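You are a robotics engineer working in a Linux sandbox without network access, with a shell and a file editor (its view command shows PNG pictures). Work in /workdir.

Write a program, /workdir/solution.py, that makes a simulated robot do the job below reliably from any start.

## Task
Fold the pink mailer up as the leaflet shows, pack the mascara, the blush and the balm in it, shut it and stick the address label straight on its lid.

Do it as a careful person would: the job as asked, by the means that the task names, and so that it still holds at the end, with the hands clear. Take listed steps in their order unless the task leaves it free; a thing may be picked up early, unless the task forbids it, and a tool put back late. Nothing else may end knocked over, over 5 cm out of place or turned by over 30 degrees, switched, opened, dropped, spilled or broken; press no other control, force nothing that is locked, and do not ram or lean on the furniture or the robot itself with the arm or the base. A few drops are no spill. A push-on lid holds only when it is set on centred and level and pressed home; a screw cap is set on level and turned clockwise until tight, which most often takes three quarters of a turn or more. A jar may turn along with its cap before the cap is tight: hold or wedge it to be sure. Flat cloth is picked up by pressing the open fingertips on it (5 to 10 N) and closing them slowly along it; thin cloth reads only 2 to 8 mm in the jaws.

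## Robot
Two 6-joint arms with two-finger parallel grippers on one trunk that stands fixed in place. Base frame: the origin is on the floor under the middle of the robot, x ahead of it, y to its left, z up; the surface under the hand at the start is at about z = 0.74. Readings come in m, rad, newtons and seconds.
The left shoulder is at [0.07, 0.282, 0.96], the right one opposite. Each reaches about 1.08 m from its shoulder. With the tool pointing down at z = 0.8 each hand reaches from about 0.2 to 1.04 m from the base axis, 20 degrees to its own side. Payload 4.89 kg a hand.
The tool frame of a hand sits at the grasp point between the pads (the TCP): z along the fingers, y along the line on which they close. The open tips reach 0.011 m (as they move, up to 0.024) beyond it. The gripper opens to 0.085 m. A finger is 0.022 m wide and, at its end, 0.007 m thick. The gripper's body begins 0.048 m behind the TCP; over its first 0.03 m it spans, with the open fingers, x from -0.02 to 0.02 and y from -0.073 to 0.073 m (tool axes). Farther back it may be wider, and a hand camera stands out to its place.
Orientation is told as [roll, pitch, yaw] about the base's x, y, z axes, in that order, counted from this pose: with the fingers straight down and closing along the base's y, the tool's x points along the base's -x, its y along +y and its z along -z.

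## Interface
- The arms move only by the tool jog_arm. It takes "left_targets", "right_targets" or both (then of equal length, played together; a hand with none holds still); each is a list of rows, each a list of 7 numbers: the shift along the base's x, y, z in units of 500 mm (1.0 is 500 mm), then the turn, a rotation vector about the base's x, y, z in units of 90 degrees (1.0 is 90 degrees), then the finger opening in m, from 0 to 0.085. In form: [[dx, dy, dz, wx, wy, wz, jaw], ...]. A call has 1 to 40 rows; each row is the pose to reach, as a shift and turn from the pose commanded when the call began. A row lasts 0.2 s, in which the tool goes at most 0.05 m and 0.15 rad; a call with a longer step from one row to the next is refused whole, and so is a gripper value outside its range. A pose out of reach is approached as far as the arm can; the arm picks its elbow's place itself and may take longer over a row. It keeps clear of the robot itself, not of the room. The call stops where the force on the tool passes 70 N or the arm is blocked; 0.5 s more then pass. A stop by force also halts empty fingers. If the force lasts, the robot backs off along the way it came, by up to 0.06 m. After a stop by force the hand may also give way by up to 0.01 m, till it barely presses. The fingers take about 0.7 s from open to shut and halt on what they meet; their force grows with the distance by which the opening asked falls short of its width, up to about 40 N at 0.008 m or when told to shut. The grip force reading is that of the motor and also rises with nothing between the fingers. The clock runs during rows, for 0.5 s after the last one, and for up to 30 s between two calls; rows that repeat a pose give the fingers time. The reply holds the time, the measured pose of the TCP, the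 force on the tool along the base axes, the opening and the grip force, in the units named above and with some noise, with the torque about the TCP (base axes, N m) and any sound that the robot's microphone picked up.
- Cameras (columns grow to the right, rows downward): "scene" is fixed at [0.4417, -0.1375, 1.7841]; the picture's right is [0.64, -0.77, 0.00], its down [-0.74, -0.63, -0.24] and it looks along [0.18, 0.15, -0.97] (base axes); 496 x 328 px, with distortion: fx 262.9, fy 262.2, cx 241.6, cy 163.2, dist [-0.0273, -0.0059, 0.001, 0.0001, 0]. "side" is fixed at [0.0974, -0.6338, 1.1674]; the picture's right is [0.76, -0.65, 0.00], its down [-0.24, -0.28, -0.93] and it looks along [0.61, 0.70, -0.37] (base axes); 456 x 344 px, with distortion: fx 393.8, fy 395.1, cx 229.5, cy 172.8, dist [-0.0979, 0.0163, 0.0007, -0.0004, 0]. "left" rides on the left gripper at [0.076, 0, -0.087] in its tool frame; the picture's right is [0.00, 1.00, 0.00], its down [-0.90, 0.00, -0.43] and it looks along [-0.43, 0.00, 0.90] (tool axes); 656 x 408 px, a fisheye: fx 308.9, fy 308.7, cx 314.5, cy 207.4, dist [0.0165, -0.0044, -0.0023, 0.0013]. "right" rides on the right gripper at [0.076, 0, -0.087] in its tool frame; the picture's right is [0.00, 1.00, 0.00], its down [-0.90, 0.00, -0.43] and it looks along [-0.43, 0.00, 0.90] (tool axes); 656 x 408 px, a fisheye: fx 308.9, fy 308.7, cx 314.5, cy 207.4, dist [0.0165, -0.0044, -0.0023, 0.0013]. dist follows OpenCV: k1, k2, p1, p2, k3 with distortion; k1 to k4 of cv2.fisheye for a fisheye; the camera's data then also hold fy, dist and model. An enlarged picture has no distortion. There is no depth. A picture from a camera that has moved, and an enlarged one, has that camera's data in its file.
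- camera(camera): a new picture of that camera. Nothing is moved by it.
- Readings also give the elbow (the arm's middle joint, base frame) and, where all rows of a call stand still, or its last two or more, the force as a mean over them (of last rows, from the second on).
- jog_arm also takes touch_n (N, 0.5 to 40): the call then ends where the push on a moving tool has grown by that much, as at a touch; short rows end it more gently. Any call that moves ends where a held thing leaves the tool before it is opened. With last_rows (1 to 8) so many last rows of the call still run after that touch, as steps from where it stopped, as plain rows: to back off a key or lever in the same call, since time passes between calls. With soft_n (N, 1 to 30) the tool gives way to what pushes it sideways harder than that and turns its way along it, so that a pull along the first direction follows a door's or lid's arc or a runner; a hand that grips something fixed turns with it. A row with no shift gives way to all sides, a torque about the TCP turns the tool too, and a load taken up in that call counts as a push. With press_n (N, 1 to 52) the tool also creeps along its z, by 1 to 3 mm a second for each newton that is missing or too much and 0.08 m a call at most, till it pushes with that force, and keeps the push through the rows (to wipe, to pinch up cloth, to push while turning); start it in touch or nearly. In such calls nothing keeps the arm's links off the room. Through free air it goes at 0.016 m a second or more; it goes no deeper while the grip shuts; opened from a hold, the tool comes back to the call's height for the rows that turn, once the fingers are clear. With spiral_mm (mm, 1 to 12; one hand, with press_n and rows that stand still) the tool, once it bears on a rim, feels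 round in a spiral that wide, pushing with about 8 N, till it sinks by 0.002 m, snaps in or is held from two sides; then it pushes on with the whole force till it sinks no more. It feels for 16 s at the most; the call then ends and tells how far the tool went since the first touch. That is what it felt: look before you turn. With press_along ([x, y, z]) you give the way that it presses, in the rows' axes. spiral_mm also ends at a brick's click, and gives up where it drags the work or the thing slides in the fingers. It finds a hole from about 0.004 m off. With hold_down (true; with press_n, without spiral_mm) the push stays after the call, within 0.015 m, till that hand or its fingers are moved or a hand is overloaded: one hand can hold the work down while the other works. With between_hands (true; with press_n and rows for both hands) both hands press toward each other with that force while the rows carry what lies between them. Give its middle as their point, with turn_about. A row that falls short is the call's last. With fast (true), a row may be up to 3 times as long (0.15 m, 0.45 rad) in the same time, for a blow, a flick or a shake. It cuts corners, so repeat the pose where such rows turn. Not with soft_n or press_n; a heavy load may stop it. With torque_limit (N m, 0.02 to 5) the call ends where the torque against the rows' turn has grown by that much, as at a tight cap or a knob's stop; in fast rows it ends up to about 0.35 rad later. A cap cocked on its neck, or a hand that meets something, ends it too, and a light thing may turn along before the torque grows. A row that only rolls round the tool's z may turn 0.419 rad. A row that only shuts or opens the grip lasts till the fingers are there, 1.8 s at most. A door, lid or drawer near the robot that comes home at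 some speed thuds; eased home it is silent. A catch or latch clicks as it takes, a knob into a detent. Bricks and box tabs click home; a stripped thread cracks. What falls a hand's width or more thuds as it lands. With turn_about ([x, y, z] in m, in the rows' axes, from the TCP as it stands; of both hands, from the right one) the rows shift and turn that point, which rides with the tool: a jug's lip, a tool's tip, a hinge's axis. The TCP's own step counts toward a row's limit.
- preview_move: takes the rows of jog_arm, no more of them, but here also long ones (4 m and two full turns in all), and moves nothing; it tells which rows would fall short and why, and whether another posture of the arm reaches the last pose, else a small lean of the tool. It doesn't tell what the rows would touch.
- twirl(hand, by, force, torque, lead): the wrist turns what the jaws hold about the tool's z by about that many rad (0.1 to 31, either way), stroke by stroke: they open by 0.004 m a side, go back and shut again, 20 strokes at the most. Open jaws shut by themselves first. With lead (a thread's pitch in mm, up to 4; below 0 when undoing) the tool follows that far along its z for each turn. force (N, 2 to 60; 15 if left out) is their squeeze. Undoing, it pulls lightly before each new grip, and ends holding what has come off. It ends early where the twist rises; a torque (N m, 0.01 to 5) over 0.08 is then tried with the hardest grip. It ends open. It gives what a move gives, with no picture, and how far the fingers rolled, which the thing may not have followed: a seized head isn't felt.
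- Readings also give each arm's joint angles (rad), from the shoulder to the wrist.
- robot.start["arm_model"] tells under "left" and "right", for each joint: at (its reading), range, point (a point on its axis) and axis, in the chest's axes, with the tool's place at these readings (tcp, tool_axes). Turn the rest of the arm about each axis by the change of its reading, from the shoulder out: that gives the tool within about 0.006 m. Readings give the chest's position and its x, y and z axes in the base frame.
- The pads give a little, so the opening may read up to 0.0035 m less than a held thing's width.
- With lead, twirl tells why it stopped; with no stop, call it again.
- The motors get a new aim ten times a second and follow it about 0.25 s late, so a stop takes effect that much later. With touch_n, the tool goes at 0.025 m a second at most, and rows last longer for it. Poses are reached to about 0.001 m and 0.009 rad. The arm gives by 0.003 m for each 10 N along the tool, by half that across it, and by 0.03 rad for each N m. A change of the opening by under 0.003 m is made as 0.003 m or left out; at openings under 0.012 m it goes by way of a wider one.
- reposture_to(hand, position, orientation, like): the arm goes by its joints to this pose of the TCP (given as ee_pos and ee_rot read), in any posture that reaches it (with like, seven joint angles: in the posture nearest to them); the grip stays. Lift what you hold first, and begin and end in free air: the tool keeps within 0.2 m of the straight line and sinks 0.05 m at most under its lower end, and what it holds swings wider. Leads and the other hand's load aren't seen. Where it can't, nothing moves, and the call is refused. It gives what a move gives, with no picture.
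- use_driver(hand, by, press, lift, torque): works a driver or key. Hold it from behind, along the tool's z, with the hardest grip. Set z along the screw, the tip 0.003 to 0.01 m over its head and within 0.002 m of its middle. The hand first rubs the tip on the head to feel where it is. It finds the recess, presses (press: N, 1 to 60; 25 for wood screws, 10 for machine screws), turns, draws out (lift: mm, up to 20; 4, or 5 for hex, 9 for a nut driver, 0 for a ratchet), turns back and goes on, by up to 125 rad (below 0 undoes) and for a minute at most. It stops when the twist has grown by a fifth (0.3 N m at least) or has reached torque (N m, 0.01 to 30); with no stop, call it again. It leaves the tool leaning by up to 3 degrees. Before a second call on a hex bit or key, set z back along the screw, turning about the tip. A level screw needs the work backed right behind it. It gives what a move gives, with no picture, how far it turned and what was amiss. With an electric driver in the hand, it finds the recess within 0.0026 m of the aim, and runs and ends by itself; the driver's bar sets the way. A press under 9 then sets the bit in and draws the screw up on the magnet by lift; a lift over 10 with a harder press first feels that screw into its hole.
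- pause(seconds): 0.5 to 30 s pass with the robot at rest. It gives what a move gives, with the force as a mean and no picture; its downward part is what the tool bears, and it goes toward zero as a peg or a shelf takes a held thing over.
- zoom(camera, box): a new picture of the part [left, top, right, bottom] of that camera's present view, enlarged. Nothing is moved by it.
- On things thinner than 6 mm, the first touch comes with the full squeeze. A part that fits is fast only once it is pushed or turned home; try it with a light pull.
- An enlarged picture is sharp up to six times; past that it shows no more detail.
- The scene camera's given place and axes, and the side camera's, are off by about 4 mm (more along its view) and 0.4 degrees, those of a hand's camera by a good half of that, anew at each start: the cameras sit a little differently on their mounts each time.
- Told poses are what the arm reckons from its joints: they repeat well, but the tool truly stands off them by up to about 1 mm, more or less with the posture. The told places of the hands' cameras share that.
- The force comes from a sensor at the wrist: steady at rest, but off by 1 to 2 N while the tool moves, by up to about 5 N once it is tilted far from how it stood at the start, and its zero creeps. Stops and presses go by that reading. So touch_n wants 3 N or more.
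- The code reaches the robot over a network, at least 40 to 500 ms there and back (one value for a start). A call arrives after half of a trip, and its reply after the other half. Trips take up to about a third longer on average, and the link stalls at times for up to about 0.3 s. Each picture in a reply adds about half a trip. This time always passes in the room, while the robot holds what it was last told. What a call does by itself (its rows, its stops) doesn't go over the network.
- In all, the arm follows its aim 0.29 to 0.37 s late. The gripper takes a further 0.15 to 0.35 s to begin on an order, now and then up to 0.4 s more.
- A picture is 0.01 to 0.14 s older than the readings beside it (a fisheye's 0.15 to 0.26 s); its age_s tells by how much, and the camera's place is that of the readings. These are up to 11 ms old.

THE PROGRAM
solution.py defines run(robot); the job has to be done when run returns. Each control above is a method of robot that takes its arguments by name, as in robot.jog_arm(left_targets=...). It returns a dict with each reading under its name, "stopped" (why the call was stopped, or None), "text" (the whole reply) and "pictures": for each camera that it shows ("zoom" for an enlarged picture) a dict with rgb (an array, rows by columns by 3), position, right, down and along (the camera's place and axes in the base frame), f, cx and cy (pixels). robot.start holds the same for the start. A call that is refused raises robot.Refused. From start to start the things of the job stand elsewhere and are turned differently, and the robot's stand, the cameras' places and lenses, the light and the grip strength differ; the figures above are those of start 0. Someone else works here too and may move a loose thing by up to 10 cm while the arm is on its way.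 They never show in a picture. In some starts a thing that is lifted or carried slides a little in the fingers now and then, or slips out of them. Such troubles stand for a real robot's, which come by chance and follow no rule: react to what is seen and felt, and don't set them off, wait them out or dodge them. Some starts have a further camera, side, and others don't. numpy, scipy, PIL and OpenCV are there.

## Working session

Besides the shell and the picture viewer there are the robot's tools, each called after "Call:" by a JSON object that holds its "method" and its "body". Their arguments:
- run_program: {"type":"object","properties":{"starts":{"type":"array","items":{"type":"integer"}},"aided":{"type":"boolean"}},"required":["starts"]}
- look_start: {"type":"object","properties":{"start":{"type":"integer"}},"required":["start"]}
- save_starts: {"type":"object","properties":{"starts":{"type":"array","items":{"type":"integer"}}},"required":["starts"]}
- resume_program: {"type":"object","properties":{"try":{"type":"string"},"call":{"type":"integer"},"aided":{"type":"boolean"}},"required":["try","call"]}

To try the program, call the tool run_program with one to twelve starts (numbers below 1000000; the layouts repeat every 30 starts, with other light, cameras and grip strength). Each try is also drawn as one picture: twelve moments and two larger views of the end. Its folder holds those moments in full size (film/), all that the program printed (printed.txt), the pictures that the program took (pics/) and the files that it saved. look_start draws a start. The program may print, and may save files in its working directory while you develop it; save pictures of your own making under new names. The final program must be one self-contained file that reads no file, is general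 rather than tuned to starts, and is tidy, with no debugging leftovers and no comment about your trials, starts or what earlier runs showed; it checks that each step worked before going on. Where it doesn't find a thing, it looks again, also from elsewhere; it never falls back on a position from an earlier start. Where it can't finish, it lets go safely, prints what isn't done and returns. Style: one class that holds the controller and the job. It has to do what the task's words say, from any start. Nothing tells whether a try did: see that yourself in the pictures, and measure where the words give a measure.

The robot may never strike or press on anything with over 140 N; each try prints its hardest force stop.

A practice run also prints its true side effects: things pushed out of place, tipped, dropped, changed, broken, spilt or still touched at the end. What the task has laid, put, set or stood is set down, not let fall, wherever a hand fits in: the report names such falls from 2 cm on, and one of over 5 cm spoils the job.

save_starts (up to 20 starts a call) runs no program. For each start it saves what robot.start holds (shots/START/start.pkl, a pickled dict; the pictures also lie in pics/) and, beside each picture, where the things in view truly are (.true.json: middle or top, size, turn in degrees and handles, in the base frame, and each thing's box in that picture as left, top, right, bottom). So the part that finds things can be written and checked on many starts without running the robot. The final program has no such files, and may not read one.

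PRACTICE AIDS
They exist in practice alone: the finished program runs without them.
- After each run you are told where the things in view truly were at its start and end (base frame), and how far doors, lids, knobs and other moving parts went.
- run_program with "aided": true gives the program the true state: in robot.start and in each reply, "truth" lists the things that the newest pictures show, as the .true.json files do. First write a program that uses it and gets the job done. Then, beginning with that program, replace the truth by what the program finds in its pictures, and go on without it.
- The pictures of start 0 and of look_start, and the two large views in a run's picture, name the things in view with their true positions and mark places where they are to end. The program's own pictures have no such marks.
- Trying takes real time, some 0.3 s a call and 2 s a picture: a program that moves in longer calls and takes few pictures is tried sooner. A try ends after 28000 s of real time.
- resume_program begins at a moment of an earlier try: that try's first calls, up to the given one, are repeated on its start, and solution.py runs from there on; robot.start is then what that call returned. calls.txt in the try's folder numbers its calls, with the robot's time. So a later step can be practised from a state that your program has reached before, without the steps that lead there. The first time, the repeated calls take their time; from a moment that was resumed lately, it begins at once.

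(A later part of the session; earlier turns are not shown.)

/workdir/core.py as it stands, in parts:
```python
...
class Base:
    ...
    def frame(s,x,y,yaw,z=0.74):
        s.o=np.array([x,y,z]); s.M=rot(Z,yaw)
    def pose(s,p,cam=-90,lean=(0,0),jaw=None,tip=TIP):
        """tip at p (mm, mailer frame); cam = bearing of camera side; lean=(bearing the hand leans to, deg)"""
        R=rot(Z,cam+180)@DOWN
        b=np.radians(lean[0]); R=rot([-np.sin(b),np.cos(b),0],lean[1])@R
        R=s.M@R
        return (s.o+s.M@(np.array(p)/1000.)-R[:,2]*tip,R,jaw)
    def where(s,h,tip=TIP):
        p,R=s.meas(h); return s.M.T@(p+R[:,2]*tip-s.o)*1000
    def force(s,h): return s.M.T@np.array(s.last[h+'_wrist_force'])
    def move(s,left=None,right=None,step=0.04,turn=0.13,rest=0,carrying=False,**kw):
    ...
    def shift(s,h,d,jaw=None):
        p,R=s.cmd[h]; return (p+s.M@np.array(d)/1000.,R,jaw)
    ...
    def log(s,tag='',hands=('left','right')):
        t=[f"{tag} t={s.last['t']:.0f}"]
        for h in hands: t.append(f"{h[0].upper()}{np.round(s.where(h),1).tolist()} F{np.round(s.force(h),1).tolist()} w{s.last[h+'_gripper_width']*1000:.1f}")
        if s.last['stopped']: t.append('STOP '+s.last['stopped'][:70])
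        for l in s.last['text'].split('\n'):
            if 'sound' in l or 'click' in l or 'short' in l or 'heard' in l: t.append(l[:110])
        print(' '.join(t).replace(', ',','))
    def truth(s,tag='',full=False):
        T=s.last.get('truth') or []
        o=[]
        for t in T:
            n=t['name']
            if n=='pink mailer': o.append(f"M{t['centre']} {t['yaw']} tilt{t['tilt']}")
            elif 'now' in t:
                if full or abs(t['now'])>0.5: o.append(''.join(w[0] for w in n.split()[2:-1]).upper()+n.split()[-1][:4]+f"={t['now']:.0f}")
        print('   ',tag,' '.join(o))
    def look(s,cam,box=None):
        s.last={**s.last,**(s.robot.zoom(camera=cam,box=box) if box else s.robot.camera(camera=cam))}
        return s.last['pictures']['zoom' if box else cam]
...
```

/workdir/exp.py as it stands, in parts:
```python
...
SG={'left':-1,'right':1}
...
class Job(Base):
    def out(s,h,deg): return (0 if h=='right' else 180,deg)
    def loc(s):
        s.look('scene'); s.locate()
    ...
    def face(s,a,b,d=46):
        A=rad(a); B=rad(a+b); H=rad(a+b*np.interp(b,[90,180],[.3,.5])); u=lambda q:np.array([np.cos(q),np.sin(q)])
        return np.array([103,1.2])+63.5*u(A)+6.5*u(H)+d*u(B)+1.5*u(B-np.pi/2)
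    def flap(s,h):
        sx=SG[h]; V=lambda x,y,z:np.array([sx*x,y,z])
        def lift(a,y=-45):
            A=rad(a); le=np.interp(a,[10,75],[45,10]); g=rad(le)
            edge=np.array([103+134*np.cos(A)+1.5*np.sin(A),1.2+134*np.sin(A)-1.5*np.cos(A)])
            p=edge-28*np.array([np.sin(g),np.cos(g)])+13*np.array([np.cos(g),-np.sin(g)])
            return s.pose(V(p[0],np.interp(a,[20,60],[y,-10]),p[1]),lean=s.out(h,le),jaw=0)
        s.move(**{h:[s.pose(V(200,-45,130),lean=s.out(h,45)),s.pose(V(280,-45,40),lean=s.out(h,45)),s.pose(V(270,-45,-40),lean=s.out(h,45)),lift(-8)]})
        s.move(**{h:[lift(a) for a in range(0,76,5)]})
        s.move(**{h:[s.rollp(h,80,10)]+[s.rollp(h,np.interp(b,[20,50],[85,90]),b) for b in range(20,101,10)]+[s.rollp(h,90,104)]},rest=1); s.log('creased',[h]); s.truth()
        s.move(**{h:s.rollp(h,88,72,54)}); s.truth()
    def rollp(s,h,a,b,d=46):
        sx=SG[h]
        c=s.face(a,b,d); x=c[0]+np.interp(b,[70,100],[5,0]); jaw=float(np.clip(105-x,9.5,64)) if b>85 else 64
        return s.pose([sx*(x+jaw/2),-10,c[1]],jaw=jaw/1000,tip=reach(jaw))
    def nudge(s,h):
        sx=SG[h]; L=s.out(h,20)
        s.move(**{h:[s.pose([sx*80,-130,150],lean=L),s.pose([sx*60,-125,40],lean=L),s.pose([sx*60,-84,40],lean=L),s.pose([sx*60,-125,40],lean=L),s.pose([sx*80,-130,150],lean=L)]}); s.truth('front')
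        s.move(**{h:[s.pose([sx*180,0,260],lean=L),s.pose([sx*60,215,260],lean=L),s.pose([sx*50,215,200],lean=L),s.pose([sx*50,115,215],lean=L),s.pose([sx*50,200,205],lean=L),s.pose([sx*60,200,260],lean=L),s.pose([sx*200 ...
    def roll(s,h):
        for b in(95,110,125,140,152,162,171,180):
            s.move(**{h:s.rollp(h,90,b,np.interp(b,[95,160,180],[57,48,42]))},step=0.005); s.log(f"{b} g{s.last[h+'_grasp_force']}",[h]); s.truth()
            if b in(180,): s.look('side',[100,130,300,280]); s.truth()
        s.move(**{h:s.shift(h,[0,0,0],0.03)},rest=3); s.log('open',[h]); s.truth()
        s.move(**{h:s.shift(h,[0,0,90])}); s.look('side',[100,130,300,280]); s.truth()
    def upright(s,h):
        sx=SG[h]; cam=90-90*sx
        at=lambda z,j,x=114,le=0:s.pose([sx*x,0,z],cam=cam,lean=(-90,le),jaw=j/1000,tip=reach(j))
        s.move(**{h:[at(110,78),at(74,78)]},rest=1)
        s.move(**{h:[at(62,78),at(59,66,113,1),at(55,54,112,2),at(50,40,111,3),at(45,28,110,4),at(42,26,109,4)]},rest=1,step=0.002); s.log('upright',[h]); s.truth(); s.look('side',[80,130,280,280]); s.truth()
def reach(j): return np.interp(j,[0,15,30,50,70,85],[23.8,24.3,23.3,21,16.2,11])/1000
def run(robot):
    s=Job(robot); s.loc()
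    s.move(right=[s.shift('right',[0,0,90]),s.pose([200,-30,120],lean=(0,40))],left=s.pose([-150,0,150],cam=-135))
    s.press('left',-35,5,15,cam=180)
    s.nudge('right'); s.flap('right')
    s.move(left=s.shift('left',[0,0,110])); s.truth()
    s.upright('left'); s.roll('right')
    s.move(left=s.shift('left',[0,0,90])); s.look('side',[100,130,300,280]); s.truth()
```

```bash
cd /workdir; python3 - <<'E'
src=open('exp.py').read()
a=src.index("        s.move(**{h:[s.rollp(h,80,10)]"); b=src.index("    def rollp")
src=src[:a]+'''        def shut(a,b):
            c=s.face(a,b); return s.pose(V(c[0]+5.4,-10,c[1]),lean=s.out(h,12))
        s.move(**{h:[shut(90,b) for b in range(0,91,10)]+[shut(92,102)]},rest=1); s.log('creased',[h]); s.truth()
        s.move(**{h:[shut(80,80),shut(65,60),shut(50,40),s.pose(V(170,-10,150),lean=s.out(h,12))]})
'''+src[b:]
src=src.replace("    def roll(s,h):\n","""    def roll(s,h):
        sx=SG[h]
        s.move(**{h:[s.pose([sx*225,-10,160],jaw=.064),s.pose([sx*220,-10,108],tip=reach(64))]+[s.rollp(h,a,b,54) for a,b in((55,42),(70,45),(82,52),(88,62),(90,72),(90,82))]}); s.log('over'); s.truth()
""")
src=src.replace("[95,160,180],[57,48,42]","[95,160,180],[54,48,42]")
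src=src.replace("s.log(f\"{b} g{s.last[h+'_grasp_force']}\",[h]); s.truth()","s.log(f\"{b} g{s.last[h+'_grasp_force']}\",[h]); s.truth()\n            if s.force(h)[2]>20: break")
src=src.replace("at(110,78),at(74,78)","at(110,80),at(74,80)").replace("at(62,78)","at(62,80)")
src=src[:src.index("    s.nudge('right'); s.flap")]+'''    s.flap('right'); s.nudge('right')
    s.move(left=s.shift('left',[0,0,110])); s.loc()
    s.upright('left'); s.roll('right')
    s.move(left=s.shift('left',[0,0,90])); s.look('side',[100,130,300,280]); s.truth()
'''
open('exp.py','w').write(src)
E
cat core.py exp.py > solution.py
```

```text
(no output)
```

Call:
{"method": "resume_program", "body": {"try": "027_start0", "call": 77, "aided": true}}

```text
start 0: the program ran to its end; ended at 212 s after 31 calls; force stops 0; side effects: none; picture: runs/035_start0/film.png
truly, at the start (base frame, m): pink mailer middle [0.607, 0.121, 0.741], turned -96.0 degrees; mascara middle [0.802, 0.377, 0.749], turned -144.0 degrees; pink mailer inside top [0.611, 0.12, 0.743], turned -96.0 degrees; blush middle [0.52, 0.375, 0.748], turned -165.0 degrees; balm middle [0.535, -0.276, 0.748], turned 145.0 degrees; address label middle [0.731, -0.249, 0.815], turned -53.0 degrees; pink mailer left inner wall middle [0.629, 0.324, 0.741], turned to 0.0 degrees (shut 90.0, open 0.0); pink mailer left wall top middle [0.626, 0.29, 0.741], turned to 0.0 degrees (shut 90.0, open 0.0); pink mailer left back ear middle [0.712, 0.237, 0.741], turned to 0.0 degrees (shut 90.0, open 0.0); pink mailer left outer wall middle [0.622, 0.255, 0.741], turned to 0.0 degrees (shut 90.0, open 0.0); pink mailer right inner wall middle [0.585, -0.082, 0.741], turned to 0.0 degrees (shut 90.0, open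 0.0); pink mailer right wall top middle [0.589, -0.048, 0.741], turned to 0.0 degrees (shut 90.0, open 0.0); label feeder middle [0.759, -0.229, 0.777], turned -53.0 degrees; pink mailer left lid wing middle [0.804, 0.215, 0.741], turned to 0.0 degrees (shut 90.0, open 0.0); pink mailer right outer wall middle [0.592, -0.013, 0.741], turned to 0.0 degrees (shut 90.0, open 0.0); pink mailer left front ear middle [0.53, 0.257, 0.741], turned to -0.0 degrees (shut 90.0, open 0.0)
truly, at the end (base frame, m): pink mailer middle [0.459, 0.092, 0.741], turned -89.0 degrees; mascara middle [0.802, 0.377, 0.749], turned -144.0 degrees; pink mailer inside top [0.463, 0.092, 0.743], turned -89.0 degrees; blush middle [0.52, 0.375, 0.748], turned -165.0 degrees; balm middle [0.535, -0.276, 0.748], turned 145.0 degrees; address label middle [0.731, -0.249, 0.815], turned -53.0 degrees; pink mailer right inner wall middle [0.463, -0.07, 0.816], turned to 28.4 degrees (shut 90.0, open 0.0); pink mailer right front ear middle [0.414, -0.018, 0.779], turned to 72.2 degrees (shut 90.0, open 0.0); pink mailer right wall top middle [0.463, -0.063, 0.783], turned to 14.5 degrees (shut 90.0, open 0.0); pink mailer right back ear middle [0.512, -0.017, 0.779], turned to 68.2 degrees (shut 90.0, open 0.0); pink mailer left lid wing middle [0.564, 0.209, 0.856], turned to 12.0 degrees (shut 90.0, open 0.0); pink mailer right outer wall middle [0.462, -0.037, 0.761], turned to 38.0 degrees (shut 90.0, open 0.0); pink mailer left front ear middle [0.409, 0.199, 0.779], turned to 72.0 degrees (shut 90.0, open 0.0); pink mailer right lid wing middle [0.574, -0.021, 0.854], turned to 0.4 degrees (shut 90.0, open 0.0); pink mailer left back ear middle [0.507, 0.202, 0.78], turned to 70.1 degrees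 (shut 90.0, open 0.0); pink mailer left outer wall middle [0.456, 0.227, 0.742], turned to 0.1 degrees (shut 90.0, open 0.0)
truly, parts that move: pink mailer left inner wall turns from 90 (shut) to 0 (open) degrees: 0 at the start, 0 to 0 on the way, -0 at the end; pink mailer left wall top turns from 90 (shut) to 0 (open) degrees: 0 at the start, 0 to 0 on the way, 0 at the end; pink mailer left back ear turns from 90 (shut) to 0 (open) degrees: 0 at the start, 0 to 76.1 on the way, 70.1 at the end; pink mailer left outer wall turns from 90 (shut) to 0 (open) degrees: 0 at the start, 0 to 0.1 on the way, 0.1 at the end; pink mailer right inner wall turns from 90 (shut) to 0 (open) degrees: 0 at the start, 0 to 61.6 on the way, 28.4 at the end; pink mailer right wall top turns from 90 (shut) to 0 (open) degrees: 0 at the start, 0 to 20.2 on the way, 14.5 at the end; pink mailer left lid wing turns from 90 (shut) to 0 (open) degrees: 0 at the start, 0 to 15.6 on the way, 12 at the end; pink mailer right outer wall turns from 90 (shut) to 0 (open) degrees: 0 at the start, 0 to 101.2 on the way, 38 at the end
741] -89.0 tilt0 Bwall=67 LBear=70 LFear=72 Fwall=70 lid=1 LLwing=16 RBear=68 RFear=72
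RESUME stopped in row 15 (left hand): the held thing left the tool; the commanded pose is now the measured one
upright t=192 L[-109.4,0.5,43.7] F[-2.0,-0.5,10.8] w28.8
     M[0.459, 0.092, 0.741] -89.0 tilt0 LFear=77 LBear=76 LLwing=11 Fwall=91 Bwall=89 lid=-2
     M[0.459, 0.092, 0.741] -89.0 tilt0 LFear=77 LBear=76 LLwing=11 Fwall=91 Bwall=90 lid=-2
over t=195 L[-109.1,0.4,43.2] F[-0.7,-0.6,9.9] w28.8 R[82.6,-9.3,73.7] F[0.6,-0.4,0.3] w64.0
     M[0.459, 0.092, 0.742] -89.0 tilt0 LFear=77 LBear=76 RFear=88 RBear=86 RIwall=28 LLwing=10 ROwall=37
95 g0.1 t=196 R[76.6,-9.4,62.7] F[0.3,-0.2,0.1] w58.0
     M[0.459, 0.092, 0.742] -89.0 tilt0 LFear=77 LBear=76 RFear=88 RBear=86 ROwall=37 LLwing=10 RIwall=28 RWtop=14
110 g0.0 t=198 R[77.2,-9.0,48.8] F[0.4,-0.3,0.1] w55.2
     M[0.459, 0.092, 0.742] -89.0 tilt0 LFear=77 LBear=76 RFear=88 RBear=86 ROwall=37 RWtop=14 LLwing=10 RIwall=28
125 g0.1 t=199 R[80.4,-9.9,38.5] F[-0.5,-0.2,0.0] w50.0
     M[0.459, 0.092, 0.742] -89.0 tilt0 RFear=88 LFear=77 LBear=76 RBear=86 ROwall=37 RWtop=14 RIwall=28 LLwing=10
140 g0.0 t=200 R[84.9,-9.0,29.7] F[-0.4,-0.1,0.3] w41.2
     M[0.459, 0.092, 0.742] -89.0 tilt0 RFear=88 LFear=77 LBear=76 RBear=86 ROwall=37 RWtop=14 RIwall=28 LLwing=9
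152 g0.1 t=202 R[89.0,-9.4,24.3] F[0.1,-0.1,0.1] w32.1
     M[0.459, 0.092, 0.742] -89.0 tilt0 RFear=88 RBear=86 LFear=77 ROwall=37 LBear=76 RWtop=14 RIwall=28 LLwing=9
162 g0.1 t=204 R[92.9,-9.4,21.4] F[-0.1,-0.2,0.3] w23.9
     M[0.459, 0.092, 0.742] -89.0 tilt0 RFear=88 ROwall=37 RBear=86 LFear=77 LBear=76 RWtop=14 RIwall=28 LLwing=9
171 g0.0 t=205 R[96.8,-9.2,22.5] F[-0.4,-0.4,-0.2] w17.2
     M[0.459, 0.092, 0.742] -89.0 tilt0 RFear=88 ROwall=37 RBear=86 LFear=77 LBear=76 RWtop=14 RIwall=28 LLwing=9
180 g0.2 t=207 R[100.7,-9.1,23.5] F[-0.1,-0.6,0.0] w9.9
     M[0.459, 0.092, 0.742] -89.0 tilt0 RFear=88 ROwall=37 RBear=86 LFear=77 LBear=76 RWtop=14 RIwall=28 LLwing=9
     M[0.459, 0.092, 0.742] -89.0 tilt0 RFear=88 ROwall=37 RBear=86 LFear=77 LBear=76 RWtop=14 RIwall=28 LLwing=9
open t=209 R[100.7,-9.2,23.6] F[-0.2,-0.6,0.0] w30.0
     M[0.459, 0.092, 0.742] -89.0 tilt0 RFear=88 ROwall=37 RBear=86 LFear=77 LBear=76 RWtop=14 RIwall=28 LLwing=9
     M[0.459, 0.092, 0.742] -89.0 tilt0 LFear=77 LBear=76 LLwing=9 RIwall=28 RFear=88 RWtop=14 RBear=86
     M[0.459, 0.092, 0.741] -89.0 tilt0 RIwall=28 RFear=72 RWtop=14 RBear=68 LLwing=12 ROwall=38 LFear=72 LBear=70
```

```bash
cd /workdir; d=$(ls -d runs/* | tail -1); head -12 $d/printed.txt | cut -c1-260
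```

```text
creased t=171 R[56.9,-9.7,68.4] F[0.9,-2.7,20.7] w0.0
     M[0.459, 0.092, 0.741] -89.0 tilt0 RIwall=62 RWtop=20 ROwall=101 RFear=114 Bwall=60 LBear=70 RBear=112 LFear=72 Fwall=61
    front M[0.459, 0.092, 0.741] -89.0 tilt0 Bwall=59 LBear=70 LFear=72 Fwall=70 lid=-1 RFear=72 LLwing=16 RBear=68
    back M[0.459, 0.092, 0.741] -89.0 tilt0 Bwall=67 LBear=70 LFear=72 Fwall=70 lid=1 LLwing=16 RBear=68 RFear=72
RESUME stopped in row 15 (left hand): the held thing left the tool; the commanded pose is now the measured one
upright t=192 L[-109.4,0.5,43.7] F[-2.0,-0.5,10.8] w28.8
     M[0.459, 0.092, 0.741] -89.0 tilt0 LFear=77 LBear=76 LLwing=11 Fwall=91 Bwall=89 lid=-2
     M[0.459, 0.092, 0.741] -89.0 tilt0 LFear=77 LBear=76 LLwing=11 Fwall=91 Bwall=90 lid=-2
over t=195 L[-109.1,0.4,43.2] F[-0.7,-0.6,9.9] w28.8 R[82.6,-9.3,73.7] F[0.6,-0.4,0.3] w64.0
     M[0.459, 0.092, 0.742] -89.0 tilt0 LFear=77 LBear=76 RFear=88 RBear=86 RIwall=28 LLwing=10 ROwall=37
95 g0.1 t=196 R[76.6,-9.4,62.7] F[0.3,-0.2,0.1] w58.0
     M[0.459, 0.092, 0.742] -89.0 tilt0 LFear=77 LBear=76 RFear=88 RBear=86 ROwall=37 LLwing=10 RIwall=28 RWtop=14
```

```bash
cd /workdir; python3 - <<'E'
src=open('exp.py').read()
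src=src.replace("[s.pose([sx*225,-10,160],jaw=.064),s.pose([sx*220,-10,108],tip=reach(64))]+[s.rollp(h,a,b,54) for a,b in((55,42),(70,45),(82,52),(88,62),(90,72),(90,82))]","[s.pose([sx*250,-10,160],jaw=.064)]+[s.rollp(h,a,b,np.interp(a,[40,90],[44,52])) for a,b in((20,42),(40,42),(55,42),(70,45),(82,52),(88,62),(90,72),(90,82))]")
src=src[:src.index("def run(robot)")]+'''def run(robot):
    s=Job(robot); s.frame(.459,.092,-89)
    s.roll('right')
    s.move(left=s.shift('left',[0,0,90])); s.look('side',[100,130,300,280]); s.truth()
'''
src=src.replace("s.log(f\"{b} g{s.last[h+'_grasp_force']}\",[h]); s.truth()","s.log(f\"{b} g{s.last[h+'_grasp_force']}\",[h]); s.truth(only='wall top')")
open('exp.py','w').write(src)
c=open('core.py').read()
c=c.replace("def truth(s,tag='',full=False):","def truth(s,tag='',full=False,only=''):").replace("if full or abs(t['now'])>0.5:","if (full or abs(t['now'])>0.5) and (not only or any(k in n for k in only.split())):")
open('core.py','w').write(c)
E
cat core.py exp.py > solution.py; sed -n 86,96p runs/035_start0/calls.txt
```

```text
86 176.2 s jog_arm
87 182.8 s jog_arm
88 184.1 s jog_arm
89 184.2 s camera
90 186.0 s jog_arm
91 190.7 s jog_arm
92 191.6 s jog_arm
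93 191.7 s zoom
94 194.9 s jog_arm
95 196.2 s jog_arm
96 197.5 s jog_arm
```

Call:
{"method": "resume_program", "body": {"try": "035_start0", "call": 92, "aided": true}}

```text
start 0: the program ran to its end; ended at 213 s after 16 calls; force stops 0; side effects: none; picture: runs/036_start0/film.png
truly, at the start (base frame, m): pink mailer middle [0.607, 0.121, 0.741], turned -96.0 degrees; mascara middle [0.802, 0.377, 0.749], turned -144.0 degrees; pink mailer inside top [0.611, 0.12, 0.743], turned -96.0 degrees; blush middle [0.52, 0.375, 0.748], turned -165.0 degrees; balm middle [0.535, -0.276, 0.748], turned 145.0 degrees; address label middle [0.731, -0.249, 0.815], turned -53.0 degrees; pink mailer left inner wall middle [0.629, 0.324, 0.741], turned to 0.0 degrees (shut 90.0, open 0.0); pink mailer left wall top middle [0.626, 0.29, 0.741], turned to 0.0 degrees (shut 90.0, open 0.0); pink mailer left back ear middle [0.712, 0.237, 0.741], turned to 0.0 degrees (shut 90.0, open 0.0); pink mailer left outer wall middle [0.622, 0.255, 0.741], turned to 0.0 degrees (shut 90.0, open 0.0); pink mailer right inner wall middle [0.585, -0.082, 0.741], turned to 0.0 degrees (shut 90.0, open 0.0); pink mailer right wall top middle [0.589, -0.048, 0.741], turned to 0.0 degrees (shut 90.0, open 0.0); label feeder middle [0.759, -0.229, 0.777], turned -53.0 degrees; pink mailer left lid wing middle [0.804, 0.215, 0.741], turned to 0.0 degrees (shut 90.0, open 0.0); pink mailer right outer wall middle [0.592, -0.013, 0.741], turned to 0.0 degrees (shut 90.0, open 0.0); pink mailer left front ear middle [0.53, 0.257, 0.741], turned to -0.0 degrees (shut 90.0, open 0.0)
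truly, at the end (base frame, m): pink mailer middle [0.459, 0.103, 0.741], turned -88.0 degrees; mascara middle [0.802, 0.377, 0.749], turned -144.0 degrees; pink mailer inside top [0.463, 0.103, 0.743], turned -88.0 degrees; blush middle [0.52, 0.375, 0.748], turned -165.0 degrees; balm middle [0.535, -0.276, 0.748], turned 145.0 degrees; address label middle [0.731, -0.249, 0.815], turned -53.0 degrees; pink mailer right inner wall middle [0.464, -0.015, 0.814], turned to 72.8 degrees (shut 90.0, open 0.0); pink mailer right wall top middle [0.465, -0.04, 0.794], turned to 22.7 degrees (shut 90.0, open 0.0); pink mailer right front ear middle [0.416, -0.007, 0.779], turned to 72.2 degrees (shut 90.0, open 0.0); pink mailer right outer wall middle [0.464, -0.02, 0.766], turned to 51.3 degrees (shut 90.0, open 0.0); pink mailer right back ear middle [0.516, -0.005, 0.78], turned to 68.2 degrees (shut 90.0, open 0.0); pink mailer left lid wing middle [0.567, 0.223, 0.854], turned to 12.0 degrees (shut 90.0, open 0.0); pink mailer left front ear middle [0.406, 0.214, 0.778], turned to 63.0 degrees (shut 90.0, open 0.0); pink mailer left back ear middle [0.508, 0.219, 0.779], turned to 60.5 degrees (shut 90.0, open 0.0); pink mailer right lid wing middle [0.581, -0.007, 0.852], turned to 0.4 degrees (shut 90.0, open 0.0); pink mailer left outer wall middle [0.454, 0.238, 0.743], turned to 2.9 degrees (shut 90.0, open 0.0)
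truly, parts that move: pink mailer left inner wall turns from 90 (shut) to 0 (open) degrees: 0 at the start, 0 to 0 on the way, -0 at the end; pink mailer left wall top turns from 90 (shut) to 0 (open) degrees: 0 at the start, 0 to 0.2 on the way, 0.2 at the end; pink mailer left back ear turns from 90 (shut) to 0 (open) degrees: 0 at the start, 0 to 76.8 on the way, 60.5 at the end; pink mailer left outer wall turns from 90 (shut) to 0 (open) degrees: 0 at the start, 0 to 16.8 on the way, 2.9 at the end; pink mailer right inner wall turns from 90 (shut) to 0 (open) degrees: 0 at the start, 0 to 130.1 on the way, 72.8 at the end; pink mailer right wall top turns from 90 (shut) to 0 (open) degrees: 0 at the start, 0 to 49.7 on the way, 22.7 at the end; pink mailer left lid wing turns from 90 (shut) to 0 (open) degrees: 0 at the start, 0 to 15.6 on the way, 12 at the end; pink mailer right outer wall turns from 90 (shut) to 0 (open) degrees: 0 at the start, 0 to 101.2 on the way, 51.3 at the end
over t=195 L[-109.0,0.3,42.7] F[-1.0,-0.5,9.2] w28.8 R[83.8,-9.9,73.0] F[0.9,-0.1,1.2] w64.0
     M[0.459, 0.092, 0.741] -89.0 tilt0 RIwall=52 RWtop=30 LFear=77 LBear=76 ROwall=90 RFear=90 RBear=90 LLwing=9
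95 g0.1 t=196 R[75.7,-10.0,62.5] F[1.4,-0.0,1.7] w58.0
     M[0.459, 0.092, 0.741] -89.0 tilt0 RIwall=59 RWtop=35 ROwall=90
110 g0.7 t=198 R[76.9,-9.9,49.4] F[1.2,0.4,2.3] w55.2
     M[0.459, 0.092, 0.741] -89.0 tilt0 RIwall=71 RWtop=38 ROwall=90
RESUME stopped in row 3 (right hand): the held thing left the tool; the commanded pose is now the measured one
125 g1.2 t=200 R[80.3,-9.5,38.6] F[0.0,0.0,2.1] w48.4
     M[0.459, 0.092, 0.741] -89.0 tilt0 RIwall=87 RWtop=37 ROwall=90
140 g0.5 t=202 R[84.9,-9.9,29.3] F[-0.2,-0.4,1.8] w40.5
     M[0.459, 0.093, 0.741] -89.0 tilt0 RIwall=104 RWtop=36 ROwall=90
152 g0.9 t=203 R[88.6,-10.1,24.4] F[-0.7,0.1,1.7] w32.8
     M[0.459, 0.093, 0.741] -89.0 tilt0 RIwall=115 ROwall=88 RWtop=36
162 g0.8 t=205 R[92.6,-9.8,21.5] F[-0.8,-0.4,0.0] w22.4
     M[0.459, 0.093, 0.741] -89.0 tilt0 RIwall=127 ROwall=90 RWtop=35
171 g8.6 t=206 R[96.7,-9.8,21.5] F[0.1,-0.4,0.0] w18.3
     M[0.459, 0.09, 0.742] -89.0 tilt0 RIwall=130 ROwall=90 RWtop=36
180 g9.5 t=208 R[100.9,-10.0,22.3] F[1.3,0.1,0.0] w12.5
     M[0.459, 0.089, 0.742] -89.0 tilt0 RIwall=125 ROwall=90 RWtop=49
     M[0.459, 0.089, 0.742] -89.0 tilt0 RIwall=125 ROwall=90 RWtop=50 RFear=90 RBear=90 LFear=74 LBear=73 LLwing=12
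open t=210 R[99.8,-9.0,22.9] F[-1.0,0.1,0.9] w30.0
     M[0.46, 0.089, 0.741] -89.0 tilt0 RIwall=122 ROwall=90 RWtop=39 RFear=90 RBear=90 LFear=73 LBear=72 LLwing=11
     M[0.46, 0.071, 0.771] -88.0 tilt17 RWtop=26 RIwall=94 ROwall=79 RFear=88 LFear=63 LBear=61 RBear=88 LOwall=17 LLwing=12
     M[0.459, 0.103, 0.741] -88.0 tilt0 RIwall=73 RWtop=23 RFear=72 ROwall=51 RBear=68 LLwing=12 LFear=63 LBear=60 LOwall=3
```

```bash
cd /workdir; python3 - <<'E'
src=open('exp.py').read()
src=src[:src.index("def run(robot)")]+'''def run(robot):
    s=Job(robot); s.frame(.459,.092,-89); h='right'
    s.move(right=s.shift(h,[0,0,0],0.005),rest=3); s.log(f"g{s.last[h+'_grasp_force']}",[h]); s.truth(only='wall top')
    for i in range(4):
        s.move(right=s.shift(h,[0,0,-4]),step=0.002); s.log(f"g{s.last[h+'_grasp_force']}",[h]); s.truth(only='wall top')
    s.move(right=s.shift(h,[0,0,0],0.03),rest=3); s.log('open',[h]); s.truth(only='wall top')
    s.move(right=s.shift(h,[0,0,90])); s.move(left=s.shift('left',[0,0,90])); s.look('side',[100,130,300,280]); s.truth()
'''
open('exp.py','w').write(src)
E
cat core.py exp.py > solution.py; sed -n 98,108p runs/036_start0/calls.txt
```

```text
98 201.6 s jog_arm
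99 203.4 s jog_arm
100 204.9 s jog_arm
101 206.4 s jog_arm
102 208.0 s jog_arm
103 208.1 s zoom
104 210.1 s jog_arm
105 211.4 s jog_arm
106 211.6 s zoom
107 213.0 s jog_arm
108 213.1 s zoom
```

Call:
{"method": "resume_program", "body": {"try": "036_start0", "call": 102, "aided": true}}

```text
start 0: the program ran to its end; ended at 221 s after 9 calls; force stops 0; side effects: none; picture: runs/037_start0/film.png
truly, at the start (base frame, m): pink mailer middle [0.607, 0.121, 0.741], turned -96.0 degrees; mascara middle [0.802, 0.377, 0.749], turned -144.0 degrees; pink mailer inside top [0.611, 0.12, 0.743], turned -96.0 degrees; blush middle [0.52, 0.375, 0.748], turned -165.0 degrees; balm middle [0.535, -0.276, 0.748], turned 145.0 degrees; address label middle [0.731, -0.249, 0.815], turned -53.0 degrees; pink mailer left inner wall middle [0.629, 0.324, 0.741], turned to 0.0 degrees (shut 90.0, open 0.0); pink mailer left wall top middle [0.626, 0.29, 0.741], turned to 0.0 degrees (shut 90.0, open 0.0); pink mailer left back ear middle [0.712, 0.237, 0.741], turned to 0.0 degrees (shut 90.0, open 0.0); pink mailer left outer wall middle [0.622, 0.255, 0.741], turned to 0.0 degrees (shut 90.0, open 0.0); pink mailer right inner wall middle [0.585, -0.082, 0.741], turned to 0.0 degrees (shut 90.0, open 0.0); pink mailer right wall top middle [0.589, -0.048, 0.741], turned to 0.0 degrees (shut 90.0, open 0.0); label feeder middle [0.759, -0.229, 0.777], turned -53.0 degrees; pink mailer left lid wing middle [0.804, 0.215, 0.741], turned to 0.0 degrees (shut 90.0, open 0.0); pink mailer right outer wall middle [0.592, -0.013, 0.741], turned to 0.0 degrees (shut 90.0, open 0.0); pink mailer left front ear middle [0.53, 0.257, 0.741], turned to -0.0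 degrees (shut 90.0, open 0.0)
truly, at the end (base frame, m): pink mailer middle [0.456, 0.081, 0.765], turned -88.0 degrees; mascara middle [0.802, 0.377, 0.749], turned -144.0 degrees; pink mailer inside top [0.46, 0.081, 0.766], turned -88.0 degrees; blush middle [0.52, 0.375, 0.748], turned -165.0 degrees; balm middle [0.535, -0.276, 0.748], turned 145.0 degrees; address label middle [0.731, -0.249, 0.815], turned -53.0 degrees; pink mailer right wall top middle [0.463, -0.02, 0.846], turned to 35.1 degrees (shut 90.0, open 0.0); pink mailer right inner wall middle [0.461, 0.009, 0.834], turned to 83.7 degrees (shut 90.0, open 0.0); pink mailer right outer wall middle [0.461, -0.022, 0.812], turned to 81.1 degrees (shut 90.0, open 0.0); pink mailer right front ear middle [0.422, -0.015, 0.816], turned to 87.6 degrees (shut 90.0, open 0.0); pink mailer left lid wing middle [0.537, 0.214, 0.865], turned to 11.9 degrees (shut 90.0, open 0.0); pink mailer right lid wing middle [0.548, -0.014, 0.897], turned to 0.4 degrees (shut 90.0, open 0.0); pink mailer left front ear middle [0.412, 0.196, 0.785], turned to 63.0 degrees (shut 90.0, open 0.0); pink mailer left back ear middle [0.497, 0.199, 0.779], turned to 59.8 degrees (shut 90.0, open 0.0); pink mailer front wall middle [0.391, 0.084, 0.8], turned to 81.0 degrees (shut 90.0, open 0.0); pink mailer lid middle [0.544, 0.1, 0.88], turned to -1.1 degrees (shut 90.0, open 0.0)
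truly, parts that move: pink mailer left inner wall turns from 90 (shut) to 0 (open) degrees: 0 at the start, 0 to 0 on the way, -0 at the end; pink mailer left wall top turns from 90 (shut) to 0 (open) degrees: 0 at the start, 0 to 0.2 on the way, 0.2 at the end; pink mailer left back ear turns from 90 (shut) to 0 (open) degrees: 0 at the start, 0 to 76.8 on the way, 59.8 at the end; pink mailer left outer wall turns from 90 (shut) to 0 (open) degrees: 0 at the start, 0 to 14.6 on the way, 14.6 at the end; pink mailer right inner wall turns from 90 (shut) to 0 (open) degrees: 0 at the start, 0 to 130.1 on the way, 83.7 at the end; pink mailer right wall top turns from 90 (shut) to 0 (open) degrees: 0 at the start, 0 to 60.5 on the way, 35.1 at the end; pink mailer left lid wing turns from 90 (shut) to 0 (open) degrees: 0 at the start, 0 to 11.9 on the way, 11.9 at the end; pink mailer right outer wall turns from 90 (shut) to 0 (open) degrees: 0 at the start, 0 to 90.5 on the way, 81.1 at the end
g21.7 t=210 R[101.2,-9.5,22.1] F[3.4,-0.7,-0.4] w9.2
     M[0.459, 0.09, 0.742] -89.0 tilt0 RIwall=122 ROwall=90 RWtop=58
g21.8 t=211 R[100.7,-9.7,21.2] F[5.3,-1.5,5.4] w9.2
     M[0.459, 0.091, 0.741] -89.0 tilt0 RIwall=121 ROwall=90 RWtop=58
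g22.1 t=213 R[100.6,-9.7,21.1] F[7.0,-3.9,15.6] w9.2
     M[0.459, 0.091, 0.741] -89.0 tilt0 RIwall=120 ROwall=90 RWtop=59
g22.6 t=214 R[100.6,-9.6,21.0] F[6.9,-3.9,24.2] w9.2
     M[0.459, 0.091, 0.741] -89.0 tilt0 RIwall=120 ROwall=90 RWtop=60
g22.3 t=215 R[100.7,-9.4,20.0] F[8.7,-5.5,31.5] w9.2
     M[0.459, 0.091, 0.741] -89.0 tilt0 RIwall=119 ROwall=90 RWtop=60
open t=218 R[100.6,-9.4,20.1] F[-1.0,0.0,0.4] w30.4
     M[0.459, 0.091, 0.741] -89.0 tilt0 RIwall=115 ROwall=90 RWtop=51
     M[0.456, 0.08, 0.766] -88.0 tilt9 RWtop=35 RIwall=85 ROwall=82 RFear=88 RBear=88 LLwing=12 LFear=63 LBear=60 Fwall=81
```

```bash
cd /workdir
python3 - <<'E'
src=open('exp.py').read()
src=src.replace("for b in range(0,91,10)]+[shut(92,102)]","for b in range(0,81,10)]").replace("[shut(80,80),shut(65,60),shut(50,40),","[shut(80,60),shut(65,40),shut(50,20),")
src=src.replace("np.interp(a,[40,90],[44,52])) for a,b in((20,42),(40,42),(55,42),(70,45),(82,52),(88,62),(90,72),(90,82))","np.interp(a,[40,90],[44,42])) for a,b in((20,20),(40,20),(55,22),(70,28),(82,38),(88,50),(90,65),(90,80))")
src=src.replace("np.interp(b,[95,160,180],[54,48,42])","np.interp(b,[80,140,160,180],[42,55,56,52])").replace("np.clip(105-x,9.5,64)","np.clip(105-x,8,64)")
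src=src.replace("[90,180],[.3,.5]","[90,130,180],[.5,.68,.5]")
src=src[:src.index("def run(robot)")]+'''def run(robot):
    s=Job(robot); s.frame(.459,.092,-89)
    s.flap('right'); s.nudge('right')
    s.move(left=s.shift('left',[0,0,110])); s.loc()
    s.upright('left'); s.roll('right')
    s.move(left=s.shift('left',[0,0,90])); s.look('side',[100,130,300,280]); s.truth()
'''
src=src.replace("s.truth('front')","").replace("s.truth('back')","s.truth('nudged',only='wall')").replace("s.truth(); s.look('side',[80,130,280,280]); s.truth()","s.truth(only='wall')")
src=src.replace("if b in(180,): s.look('side',[100,130,300,280]); s.truth()","")
open('exp.py','w').write(src)
E
cat core.py exp.py > solution.py; sed -n 78,84p runs/035_start0/calls.txt
```

```text
78 152.1 s camera
79 155.7 s jog_arm
80 158.7 s jog_arm
81 160.8 s jog_arm
82 163.5 s jog_arm
83 167.5 s jog_arm
84 170.6 s jog_arm
```

Call:
{"method": "resume_program", "body": {"try": "035_start0", "call": 81, "aided": true}}

```text
start 0: the program ran to its end; ended at 212 s after 25 calls; force stops 0; side effects: none; picture: runs/038_start0/film.png
truly, at the start (base frame, m): pink mailer middle [0.607, 0.121, 0.741], turned -96.0 degrees; mascara middle [0.802, 0.377, 0.749], turned -144.0 degrees; pink mailer inside top [0.611, 0.12, 0.743], turned -96.0 degrees; blush middle [0.52, 0.375, 0.748], turned -165.0 degrees; balm middle [0.535, -0.276, 0.748], turned 145.0 degrees; address label middle [0.731, -0.249, 0.815], turned -53.0 degrees; pink mailer left inner wall middle [0.629, 0.324, 0.741], turned to 0.0 degrees (shut 90.0, open 0.0); pink mailer left wall top middle [0.626, 0.29, 0.741], turned to 0.0 degrees (shut 90.0, open 0.0); pink mailer left back ear middle [0.712, 0.237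, 0.741], turned to 0.0 degrees (shut 90.0, open 0.0); pink mailer left outer wall middle [0.622, 0.255, 0.741], turned to 0.0 degrees (shut 90.0, open 0.0); pink mailer right inner wall middle [0.585, -0.082, 0.741], turned to 0.0 degrees (shut 90.0, open 0.0); pink mailer right wall top middle [0.589, -0.048, 0.741], turned to 0.0 degrees (shut 90.0, open 0.0); label feeder middle [0.759, -0.229, 0.777], turned -53.0 degrees; pink mailer left lid wing middle [0.804, 0.215, 0.741], turned to 0.0 degrees (shut 90.0, open 0.0); pink mailer right outer wall middle [0.592, -0.013, 0.741], turned to 0.0 degrees (shut 90.0, open 0.0); pink mailer left front ear middle [0.53, 0.257, 0.741], turned to -0.0 degrees (shut 90.0, open 0.0)
truly, at the end (base frame, m): pink mailer middle [0.459, 0.09, 0.741], turned -89.0 degrees; mascara middle [0.802, 0.377, 0.749], turned -144.0 degrees; pink mailer inside top [0.463, 0.09, 0.743], turned -89.0 degrees; blush middle [0.52, 0.375, 0.748], turned -165.0 degrees; balm middle [0.535, -0.276, 0.748], turned 145.0 degrees; address label middle [0.731, -0.249, 0.815], turned -53.0 degrees; pink mailer right wall top middle [0.461, -0.011, 0.806], turned to 70.6 degrees (shut 90.0, open 0.0); pink mailer left lid wing middle [0.53, 0.206, 0.865], turned to 12.0 degrees (shut 90.0, open 0.0); pink mailer right lid wing middle [0.539, -0.024, 0.864], turned to 0.4 degrees (shut 90.0, open 0.0); pink mailer right inner wall middle [0.461, -0.005, 0.776], turned to 104.4 degrees (shut 90.0, open 0.0); pink mailer right outer wall middle [0.461, -0.014, 0.773], turned to 89.5 degrees (shut 90.0, open 0.0); pink mailer right front ear middle [0.424, -0.011, 0.774], turned to 89.5 degrees (shut 90.0, open 0.0); pink mailer right back ear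 middle [0.499, -0.01, 0.775], turned to 89.5 degrees (shut 90.0, open 0.0); pink mailer left front ear middle [0.418, 0.197, 0.774], turned to 72.0 degrees (shut 90.0, open 0.0); pink mailer left back ear middle [0.496, 0.2, 0.775], turned to 70.3 degrees (shut 90.0, open 0.0); pink mailer lid middle [0.537, 0.091, 0.863], turned to -1.0 degrees (shut 90.0, open 0.0)
truly, parts that move: pink mailer left inner wall turns from 90 (shut) to 0 (open) degrees: 0 at the start, 0 to 0 on the way, -0 at the end; pink mailer left wall top turns from 90 (shut) to 0 (open) degrees: 0 at the start, 0 to 0 on the way, 0 at the end; pink mailer left back ear turns from 90 (shut) to 0 (open) degrees: 0 at the start, 0 to 74.6 on the way, 70.3 at the end; pink mailer left outer wall turns from 90 (shut) to 0 (open) degrees: 0 at the start, 0 to 0.2 on the way, 0.1 at the end; pink mailer right inner wall turns from 90 (shut) to 0 (open) degrees: 0 at the start, 0 to 104.8 on the way, 104.4 at the end; pink mailer right wall top turns from 90 (shut) to 0 (open) degrees: 0 at the start, 0 to 99.5 on the way, 70.6 at the end; pink mailer left lid wing turns from 90 (shut) to 0 (open) degrees: 0 at the start, 0 to 15.6 on the way, 12 at the end; pink mailer right outer wall turns from 90 (shut) to 0 (open) degrees: 0 at the start, 0 to 99.5 on the way, 89.5 at the end
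creased t=170 R[59.8,-9.4,80.4] F[-0.3,0.8,4.3] w0.0
     M[0.459, 0.092, 0.741] -89.0 tilt0 RIwall=25 RWtop=35 ROwall=100 RFear=113 Bwall=59 LBear=70 LFear=72 Fwall=62 RBear=112
    nudged M[0.459, 0.092, 0.741] -89.0 tilt0 Bwall=67 Fwall=70
upright t=190 L[-110.0,0.5,43.9] F[-0.6,-0.4,7.4] w28.0
     M[0.459, 0.092, 0.742] -89.0 tilt0 Fwall=91 Bwall=89
over t=194 L[-110.1,0.5,44.0] F[-0.4,-0.4,8.0] w28.0 R[93.6,-9.4,72.7] F[1.4,-0.4,2.3] w64.4
     M[0.459, 0.092, 0.741] -89.0 tilt0 RWtop=52 RIwall=23 LFear=76 LBear=74 ROwall=90 RFear=90 RBear=90 LLwing=11
95 g0.1 t=195 R[80.3,-9.1,63.5] F[1.1,0.1,1.8] w51.7
     M[0.459, 0.092, 0.741] -89.0 tilt0 RIwall=20 RWtop=71 ROwall=90
110 g0.5 t=197 R[78.7,-8.9,48.8] F[0.2,0.6,1.6] w54.5
     M[0.459, 0.092, 0.741] -89.0 tilt0 RIwall=20 RWtop=86 ROwall=90
125 g0.7 t=198 R[79.6,-9.0,34.0] F[-0.0,-1.1,2.1] w51.7
     M[0.459, 0.092, 0.741] -89.0 tilt0 RIwall=22 RWtop=99 ROwall=90
140 g0.8 t=199 R[82.8,-9.0,22.2] F[-0.6,0.2,2.4] w45.6
     M[0.459, 0.092, 0.741] -89.0 tilt0 RIwall=38 ROwall=90 RWtop=100
152 g1.0 t=201 R[87.2,-9.2,14.7] F[-1.1,-0.8,1.9] w36.0
     M[0.459, 0.092, 0.741] -89.0 tilt0 RIwall=52 ROwall=90 RWtop=99
162 g2.4 t=203 R[91.0,-9.0,12.8] F[-3.9,-1.2,4.3] w28.0
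     M[0.459, 0.092, 0.741] -89.0 tilt0 RIwall=60 ROwall=90 RWtop=99
171 g17.6 t=204 R[95.4,-8.7,13.5] F[-1.0,-0.8,4.3] w23.2
     M[0.459, 0.09, 0.741] -89.0 tilt0 RIwall=77 ROwall=89 RWtop=88
180 g17.8 t=206 R[99.6,-9.0,14.7] F[-3.6,0.1,3.8] w15.3
     M[0.459, 0.09, 0.741] -89.0 tilt0 RIwall=102 ROwall=90 RWtop=72
open t=208 R[99.6,-8.5,14.9] F[-0.2,-0.1,-0.2] w30.0
     M[0.459, 0.09, 0.742] -89.0 tilt0 RIwall=105 ROwall=90 RFear=90 RWtop=70 RBear=90 LFear=73 LBear=72 LLwing=10
     M[0.459, 0.09, 0.742] -89.0 tilt0 LFear=72 LBear=72 RWtop=70 LLwing=10 RIwall=105 ROwall=90 RFear=90
RESUME stopped in row 3 (left hand): the held thing left the tool; the commanded pose is now the measured one
     M[0.459, 0.09, 0.741] -89.0 tilt0 RWtop=71 LLwing=12 RIwall=104 ROwall=90 RFear=90 RBear=90 LFear=72 LBear=70 lid=-1
```

```bash
cd /workdir; python3 - <<'E'
src=open('exp.py').read()
src=src[:src.index("def run(robot)")]+'''def run(robot):
    s=Job(robot); s.frame(.459,.090,-89); h='right'
    for j in (.007,.003,0):
        s.move(right=s.shift(h,[0,0,0],j),rest=3); s.log(f"g{s.last[h+'_grasp_force']}",[h]); s.truth(only='wall top')
    s.move(right=s.shift(h,[0,0,0],0.03),rest=3); s.log('open',[h]); s.truth(only='wall top')
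    s.move(right=[s.shift(h,[0,0,75]),s.pose([100,-10,85],jaw=0)],rest=3)
    for z in (66,62,58):
        s.move(right=s.pose([100,-10,z],jaw=0),step=0.005); s.log(z,[h]); s.truth(only='wall top')
    s.move(right=s.shift(h,[0,0,60])); s.move(left=s.shift('left',[0,0,90])); s.look('side',[100,130,300,280]); s.truth()
'''
open('exp.py','w').write(src)
E
cat core.py exp.py > solution.py; sed -n 98,106p runs/038_start0/calls.txt
```

```text
98 202.8 s jog_arm
99 204.3 s jog_arm
100 205.9 s jog_arm
101 208.2 s jog_arm
102 209.6 s jog_arm
103 209.7 s zoom
104 210.9 s jog_arm
105 211.8 s jog_arm
106 212.0 s zoom
```

Call:
{"method": "resume_program", "body": {"try": "038_start0", "call": 100, "aided": true}}

```text
start 0: the program ran to its end; ended at 222 s after 11 calls; force stops 0; side effects: none; picture: runs/039_start0/film.png
truly, at the start (base frame, m): pink mailer middle [0.607, 0.121, 0.741], turned -96.0 degrees; mascara middle [0.802, 0.377, 0.749], turned -144.0 degrees; pink mailer inside top [0.611, 0.12, 0.743], turned -96.0 degrees; blush middle [0.52, 0.375, 0.748], turned -165.0 degrees; balm middle [0.535, -0.276, 0.748], turned 145.0 degrees; address label middle [0.731, -0.249, 0.815], turned -53.0 degrees; pink mailer left inner wall middle [0.629, 0.324, 0.741], turned to 0.0 degrees (shut 90.0, open 0.0); pink mailer left wall top middle [0.626, 0.29, 0.741], turned to 0.0 degrees (shut 90.0, open 0.0); pink mailer left back ear middle [0.712, 0.237, 0.741], turned to 0.0 degrees (shut 90.0, open 0.0); pink mailer left outer wall middle [0.622, 0.255, 0.741], turned to 0.0 degrees (shut 90.0, open 0.0); pink mailer right inner wall middle [0.585, -0.082, 0.741], turned to 0.0 degrees (shut 90.0, open 0.0); pink mailer right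 wall top middle [0.589, -0.048, 0.741], turned to 0.0 degrees (shut 90.0, open 0.0); label feeder middle [0.759, -0.229, 0.777], turned -53.0 degrees; pink mailer left lid wing middle [0.804, 0.215, 0.741], turned to 0.0 degrees (shut 90.0, open 0.0); pink mailer right outer wall middle [0.592, -0.013, 0.741], turned to 0.0 degrees (shut 90.0, open 0.0); pink mailer left front ear middle [0.53, 0.257, 0.741], turned to -0.0 degrees (shut 90.0, open 0.0)
truly, at the end (base frame, m): pink mailer middle [0.459, 0.085, 0.741], turned -89.0 degrees; mascara middle [0.802, 0.377, 0.749], turned -144.0 degrees; pink mailer inside top [0.463, 0.085, 0.743], turned -89.0 degrees; blush middle [0.52, 0.375, 0.748], turned -165.0 degrees; balm middle [0.535, -0.276, 0.748], turned 145.0 degrees; address label middle [0.731, -0.249, 0.815], turned -53.0 degrees; pink mailer right inner wall middle [0.461, -0.03, 0.807], turned to 58.2 degrees (shut 90.0, open 0.0); pink mailer right wall top middle [0.461, -0.06, 0.792], turned to 51.3 degrees (shut 90.0, open 0.0); pink mailer left lid wing middle [0.558, 0.201, 0.859], turned to 12.0 degrees (shut 90.0, open 0.0); pink mailer right front ear middle [0.414, -0.024, 0.779], turned to 72.5 degrees (shut 90.0, open 0.0); pink mailer right back ear middle [0.508, -0.022, 0.779], turned to 73.2 degrees (shut 90.0, open 0.0); pink mailer right lid wing middle [0.566, -0.029, 0.857], turned to 0.4 degrees (shut 90.0, open 0.0); pink mailer right outer wall middle [0.461, -0.04, 0.765], turned to 48.5 degrees (shut 90.0, open 0.0); pink mailer left front ear middle [0.409, 0.195, 0.778], turned to 64.9 degrees (shut 90.0, open 0.0); pink mailer left back ear middle [0.506, 0.197, 0.778], turned to 65.2 degrees (shut 90.0, open 0.0);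 pink mailer lid middle [0.564, 0.086, 0.857], turned to -1.0 degrees (shut 90.0, open 0.0)
truly, parts that move: pink mailer left inner wall turns from 90 (shut) to 0 (open) degrees: 0 at the start, 0 to 0 on the way, -0 at the end; pink mailer left wall top turns from 90 (shut) to 0 (open) degrees: 0 at the start, 0 to 0 on the way, 0 at the end; pink mailer left back ear turns from 90 (shut) to 0 (open) degrees: 0 at the start, 0 to 74.6 on the way, 65.2 at the end; pink mailer left outer wall turns from 90 (shut) to 0 (open) degrees: 0 at the start, 0 to 3.8 on the way, 0.8 at the end; pink mailer right inner wall turns from 90 (shut) to 0 (open) degrees: 0 at the start, 0 to 110.6 on the way, 58.2 at the end; pink mailer right wall top turns from 90 (shut) to 0 (open) degrees: 0 at the start, 0 to 99.5 on the way, 51.3 at the end; pink mailer left lid wing turns from 90 (shut) to 0 (open) degrees: 0 at the start, 0 to 15.6 on the way, 12 at the end; pink mailer right outer wall turns from 90 (shut) to 0 (open) degrees: 0 at the start, 0 to 99.5 on the way, 48.5 at the end
g7.6 t=208 R[99.2,-9.0,14.6] F[4.2,-1.3,5.7] w9.2
     M[0.459, 0.09, 0.741] -89.0 tilt0 RIwall=110 ROwall=90 RWtop=70
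g22.2 t=210 R[99.2,-8.9,14.5] F[4.6,-1.0,3.8] w9.2
     M[0.459, 0.09, 0.741] -89.0 tilt0 RIwall=110 ROwall=90 RWtop=70
g40.1 t=211 R[99.2,-9.0,14.5] F[2.3,1.4,5.0] w9.2
     M[0.459, 0.091, 0.742] -89.0 tilt0 RIwall=111 ROwall=90 RWtop=70
open t=214 R[99.1,-9.3,14.6] F[-1.1,0.1,-0.2] w30.0
     M[0.459, 0.09, 0.742] -89.0 tilt0 ROwall=89 RIwall=99 RWtop=69
66 t=217 R[99.4,-10.2,68.3] F[1.2,-0.7,4.6] w0.0
     M[0.459, 0.085, 0.741] -89.0 tilt0 RWtop=61 RIwall=62 ROwall=90 LOwall=1
62 t=218 R[98.5,-10.3,66.6] F[0.9,-1.8,10.3] w0.0
     M[0.459, 0.085, 0.741] -89.0 tilt0 RWtop=72 RIwall=59 ROwall=90 LOwall=1
58 t=219 R[98.4,-10.2,66.1] F[1.2,-5.2,18.0] w0.0
     M[0.459, 0.085, 0.741] -89.0 tilt0 RWtop=73 RIwall=63 ROwall=90 LOwall=1
     M[0.459, 0.085, 0.741] -89.0 tilt0 RIwall=58 RWtop=51 LLwing=12 RFear=72 RBear=73 ROwall=48 LFear=65 LBear=65 lid=-1
```

```bash
cd /workdir; python3 - <<'E'
src=open('exp.py').read()
src=src[:src.index("def run(robot)")]+'''def run(robot):
    s=Job(robot); s.frame(.459,.092,-89); h='right'; s.jaw[h]=0.007
    L=(192,52); x=s.where(h)[0]+0.5
    s.move(left=[s.shift('left',[0,0,70]),s.pose([-60,20,130],lean=(192,30),jaw=0),s.pose([20,25,110],lean=L),s.pose([x-25,35,92],lean=L)]); s.log(); s.truth(only='wall top')
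    s.move(left=s.pose([x,38,79],lean=L),step=0.01); s.log(); s.look('side'); s.look('scene')
    for z in (70,66,62,58):
        s.move(left=s.pose([x,38,z],lean=L),step=0.005); s.log(z); s.truth(only='wall top')
    s.move(right=s.shift(h,[0,0,0],0.03),rest=3); s.log('open',[h]); s.truth(only='wall top')
    s.move(left=[s.shift('left',[0,0,20]),s.pose([-60,20,130],lean=L)]); s.move(right=s.shift(h,[0,0,90])); s.look('side',[100,130,300,280]); s.truth()
'''
open('exp.py','w').write(src)
E
cat core.py exp.py > solution.py
```

```text
(no output)
```

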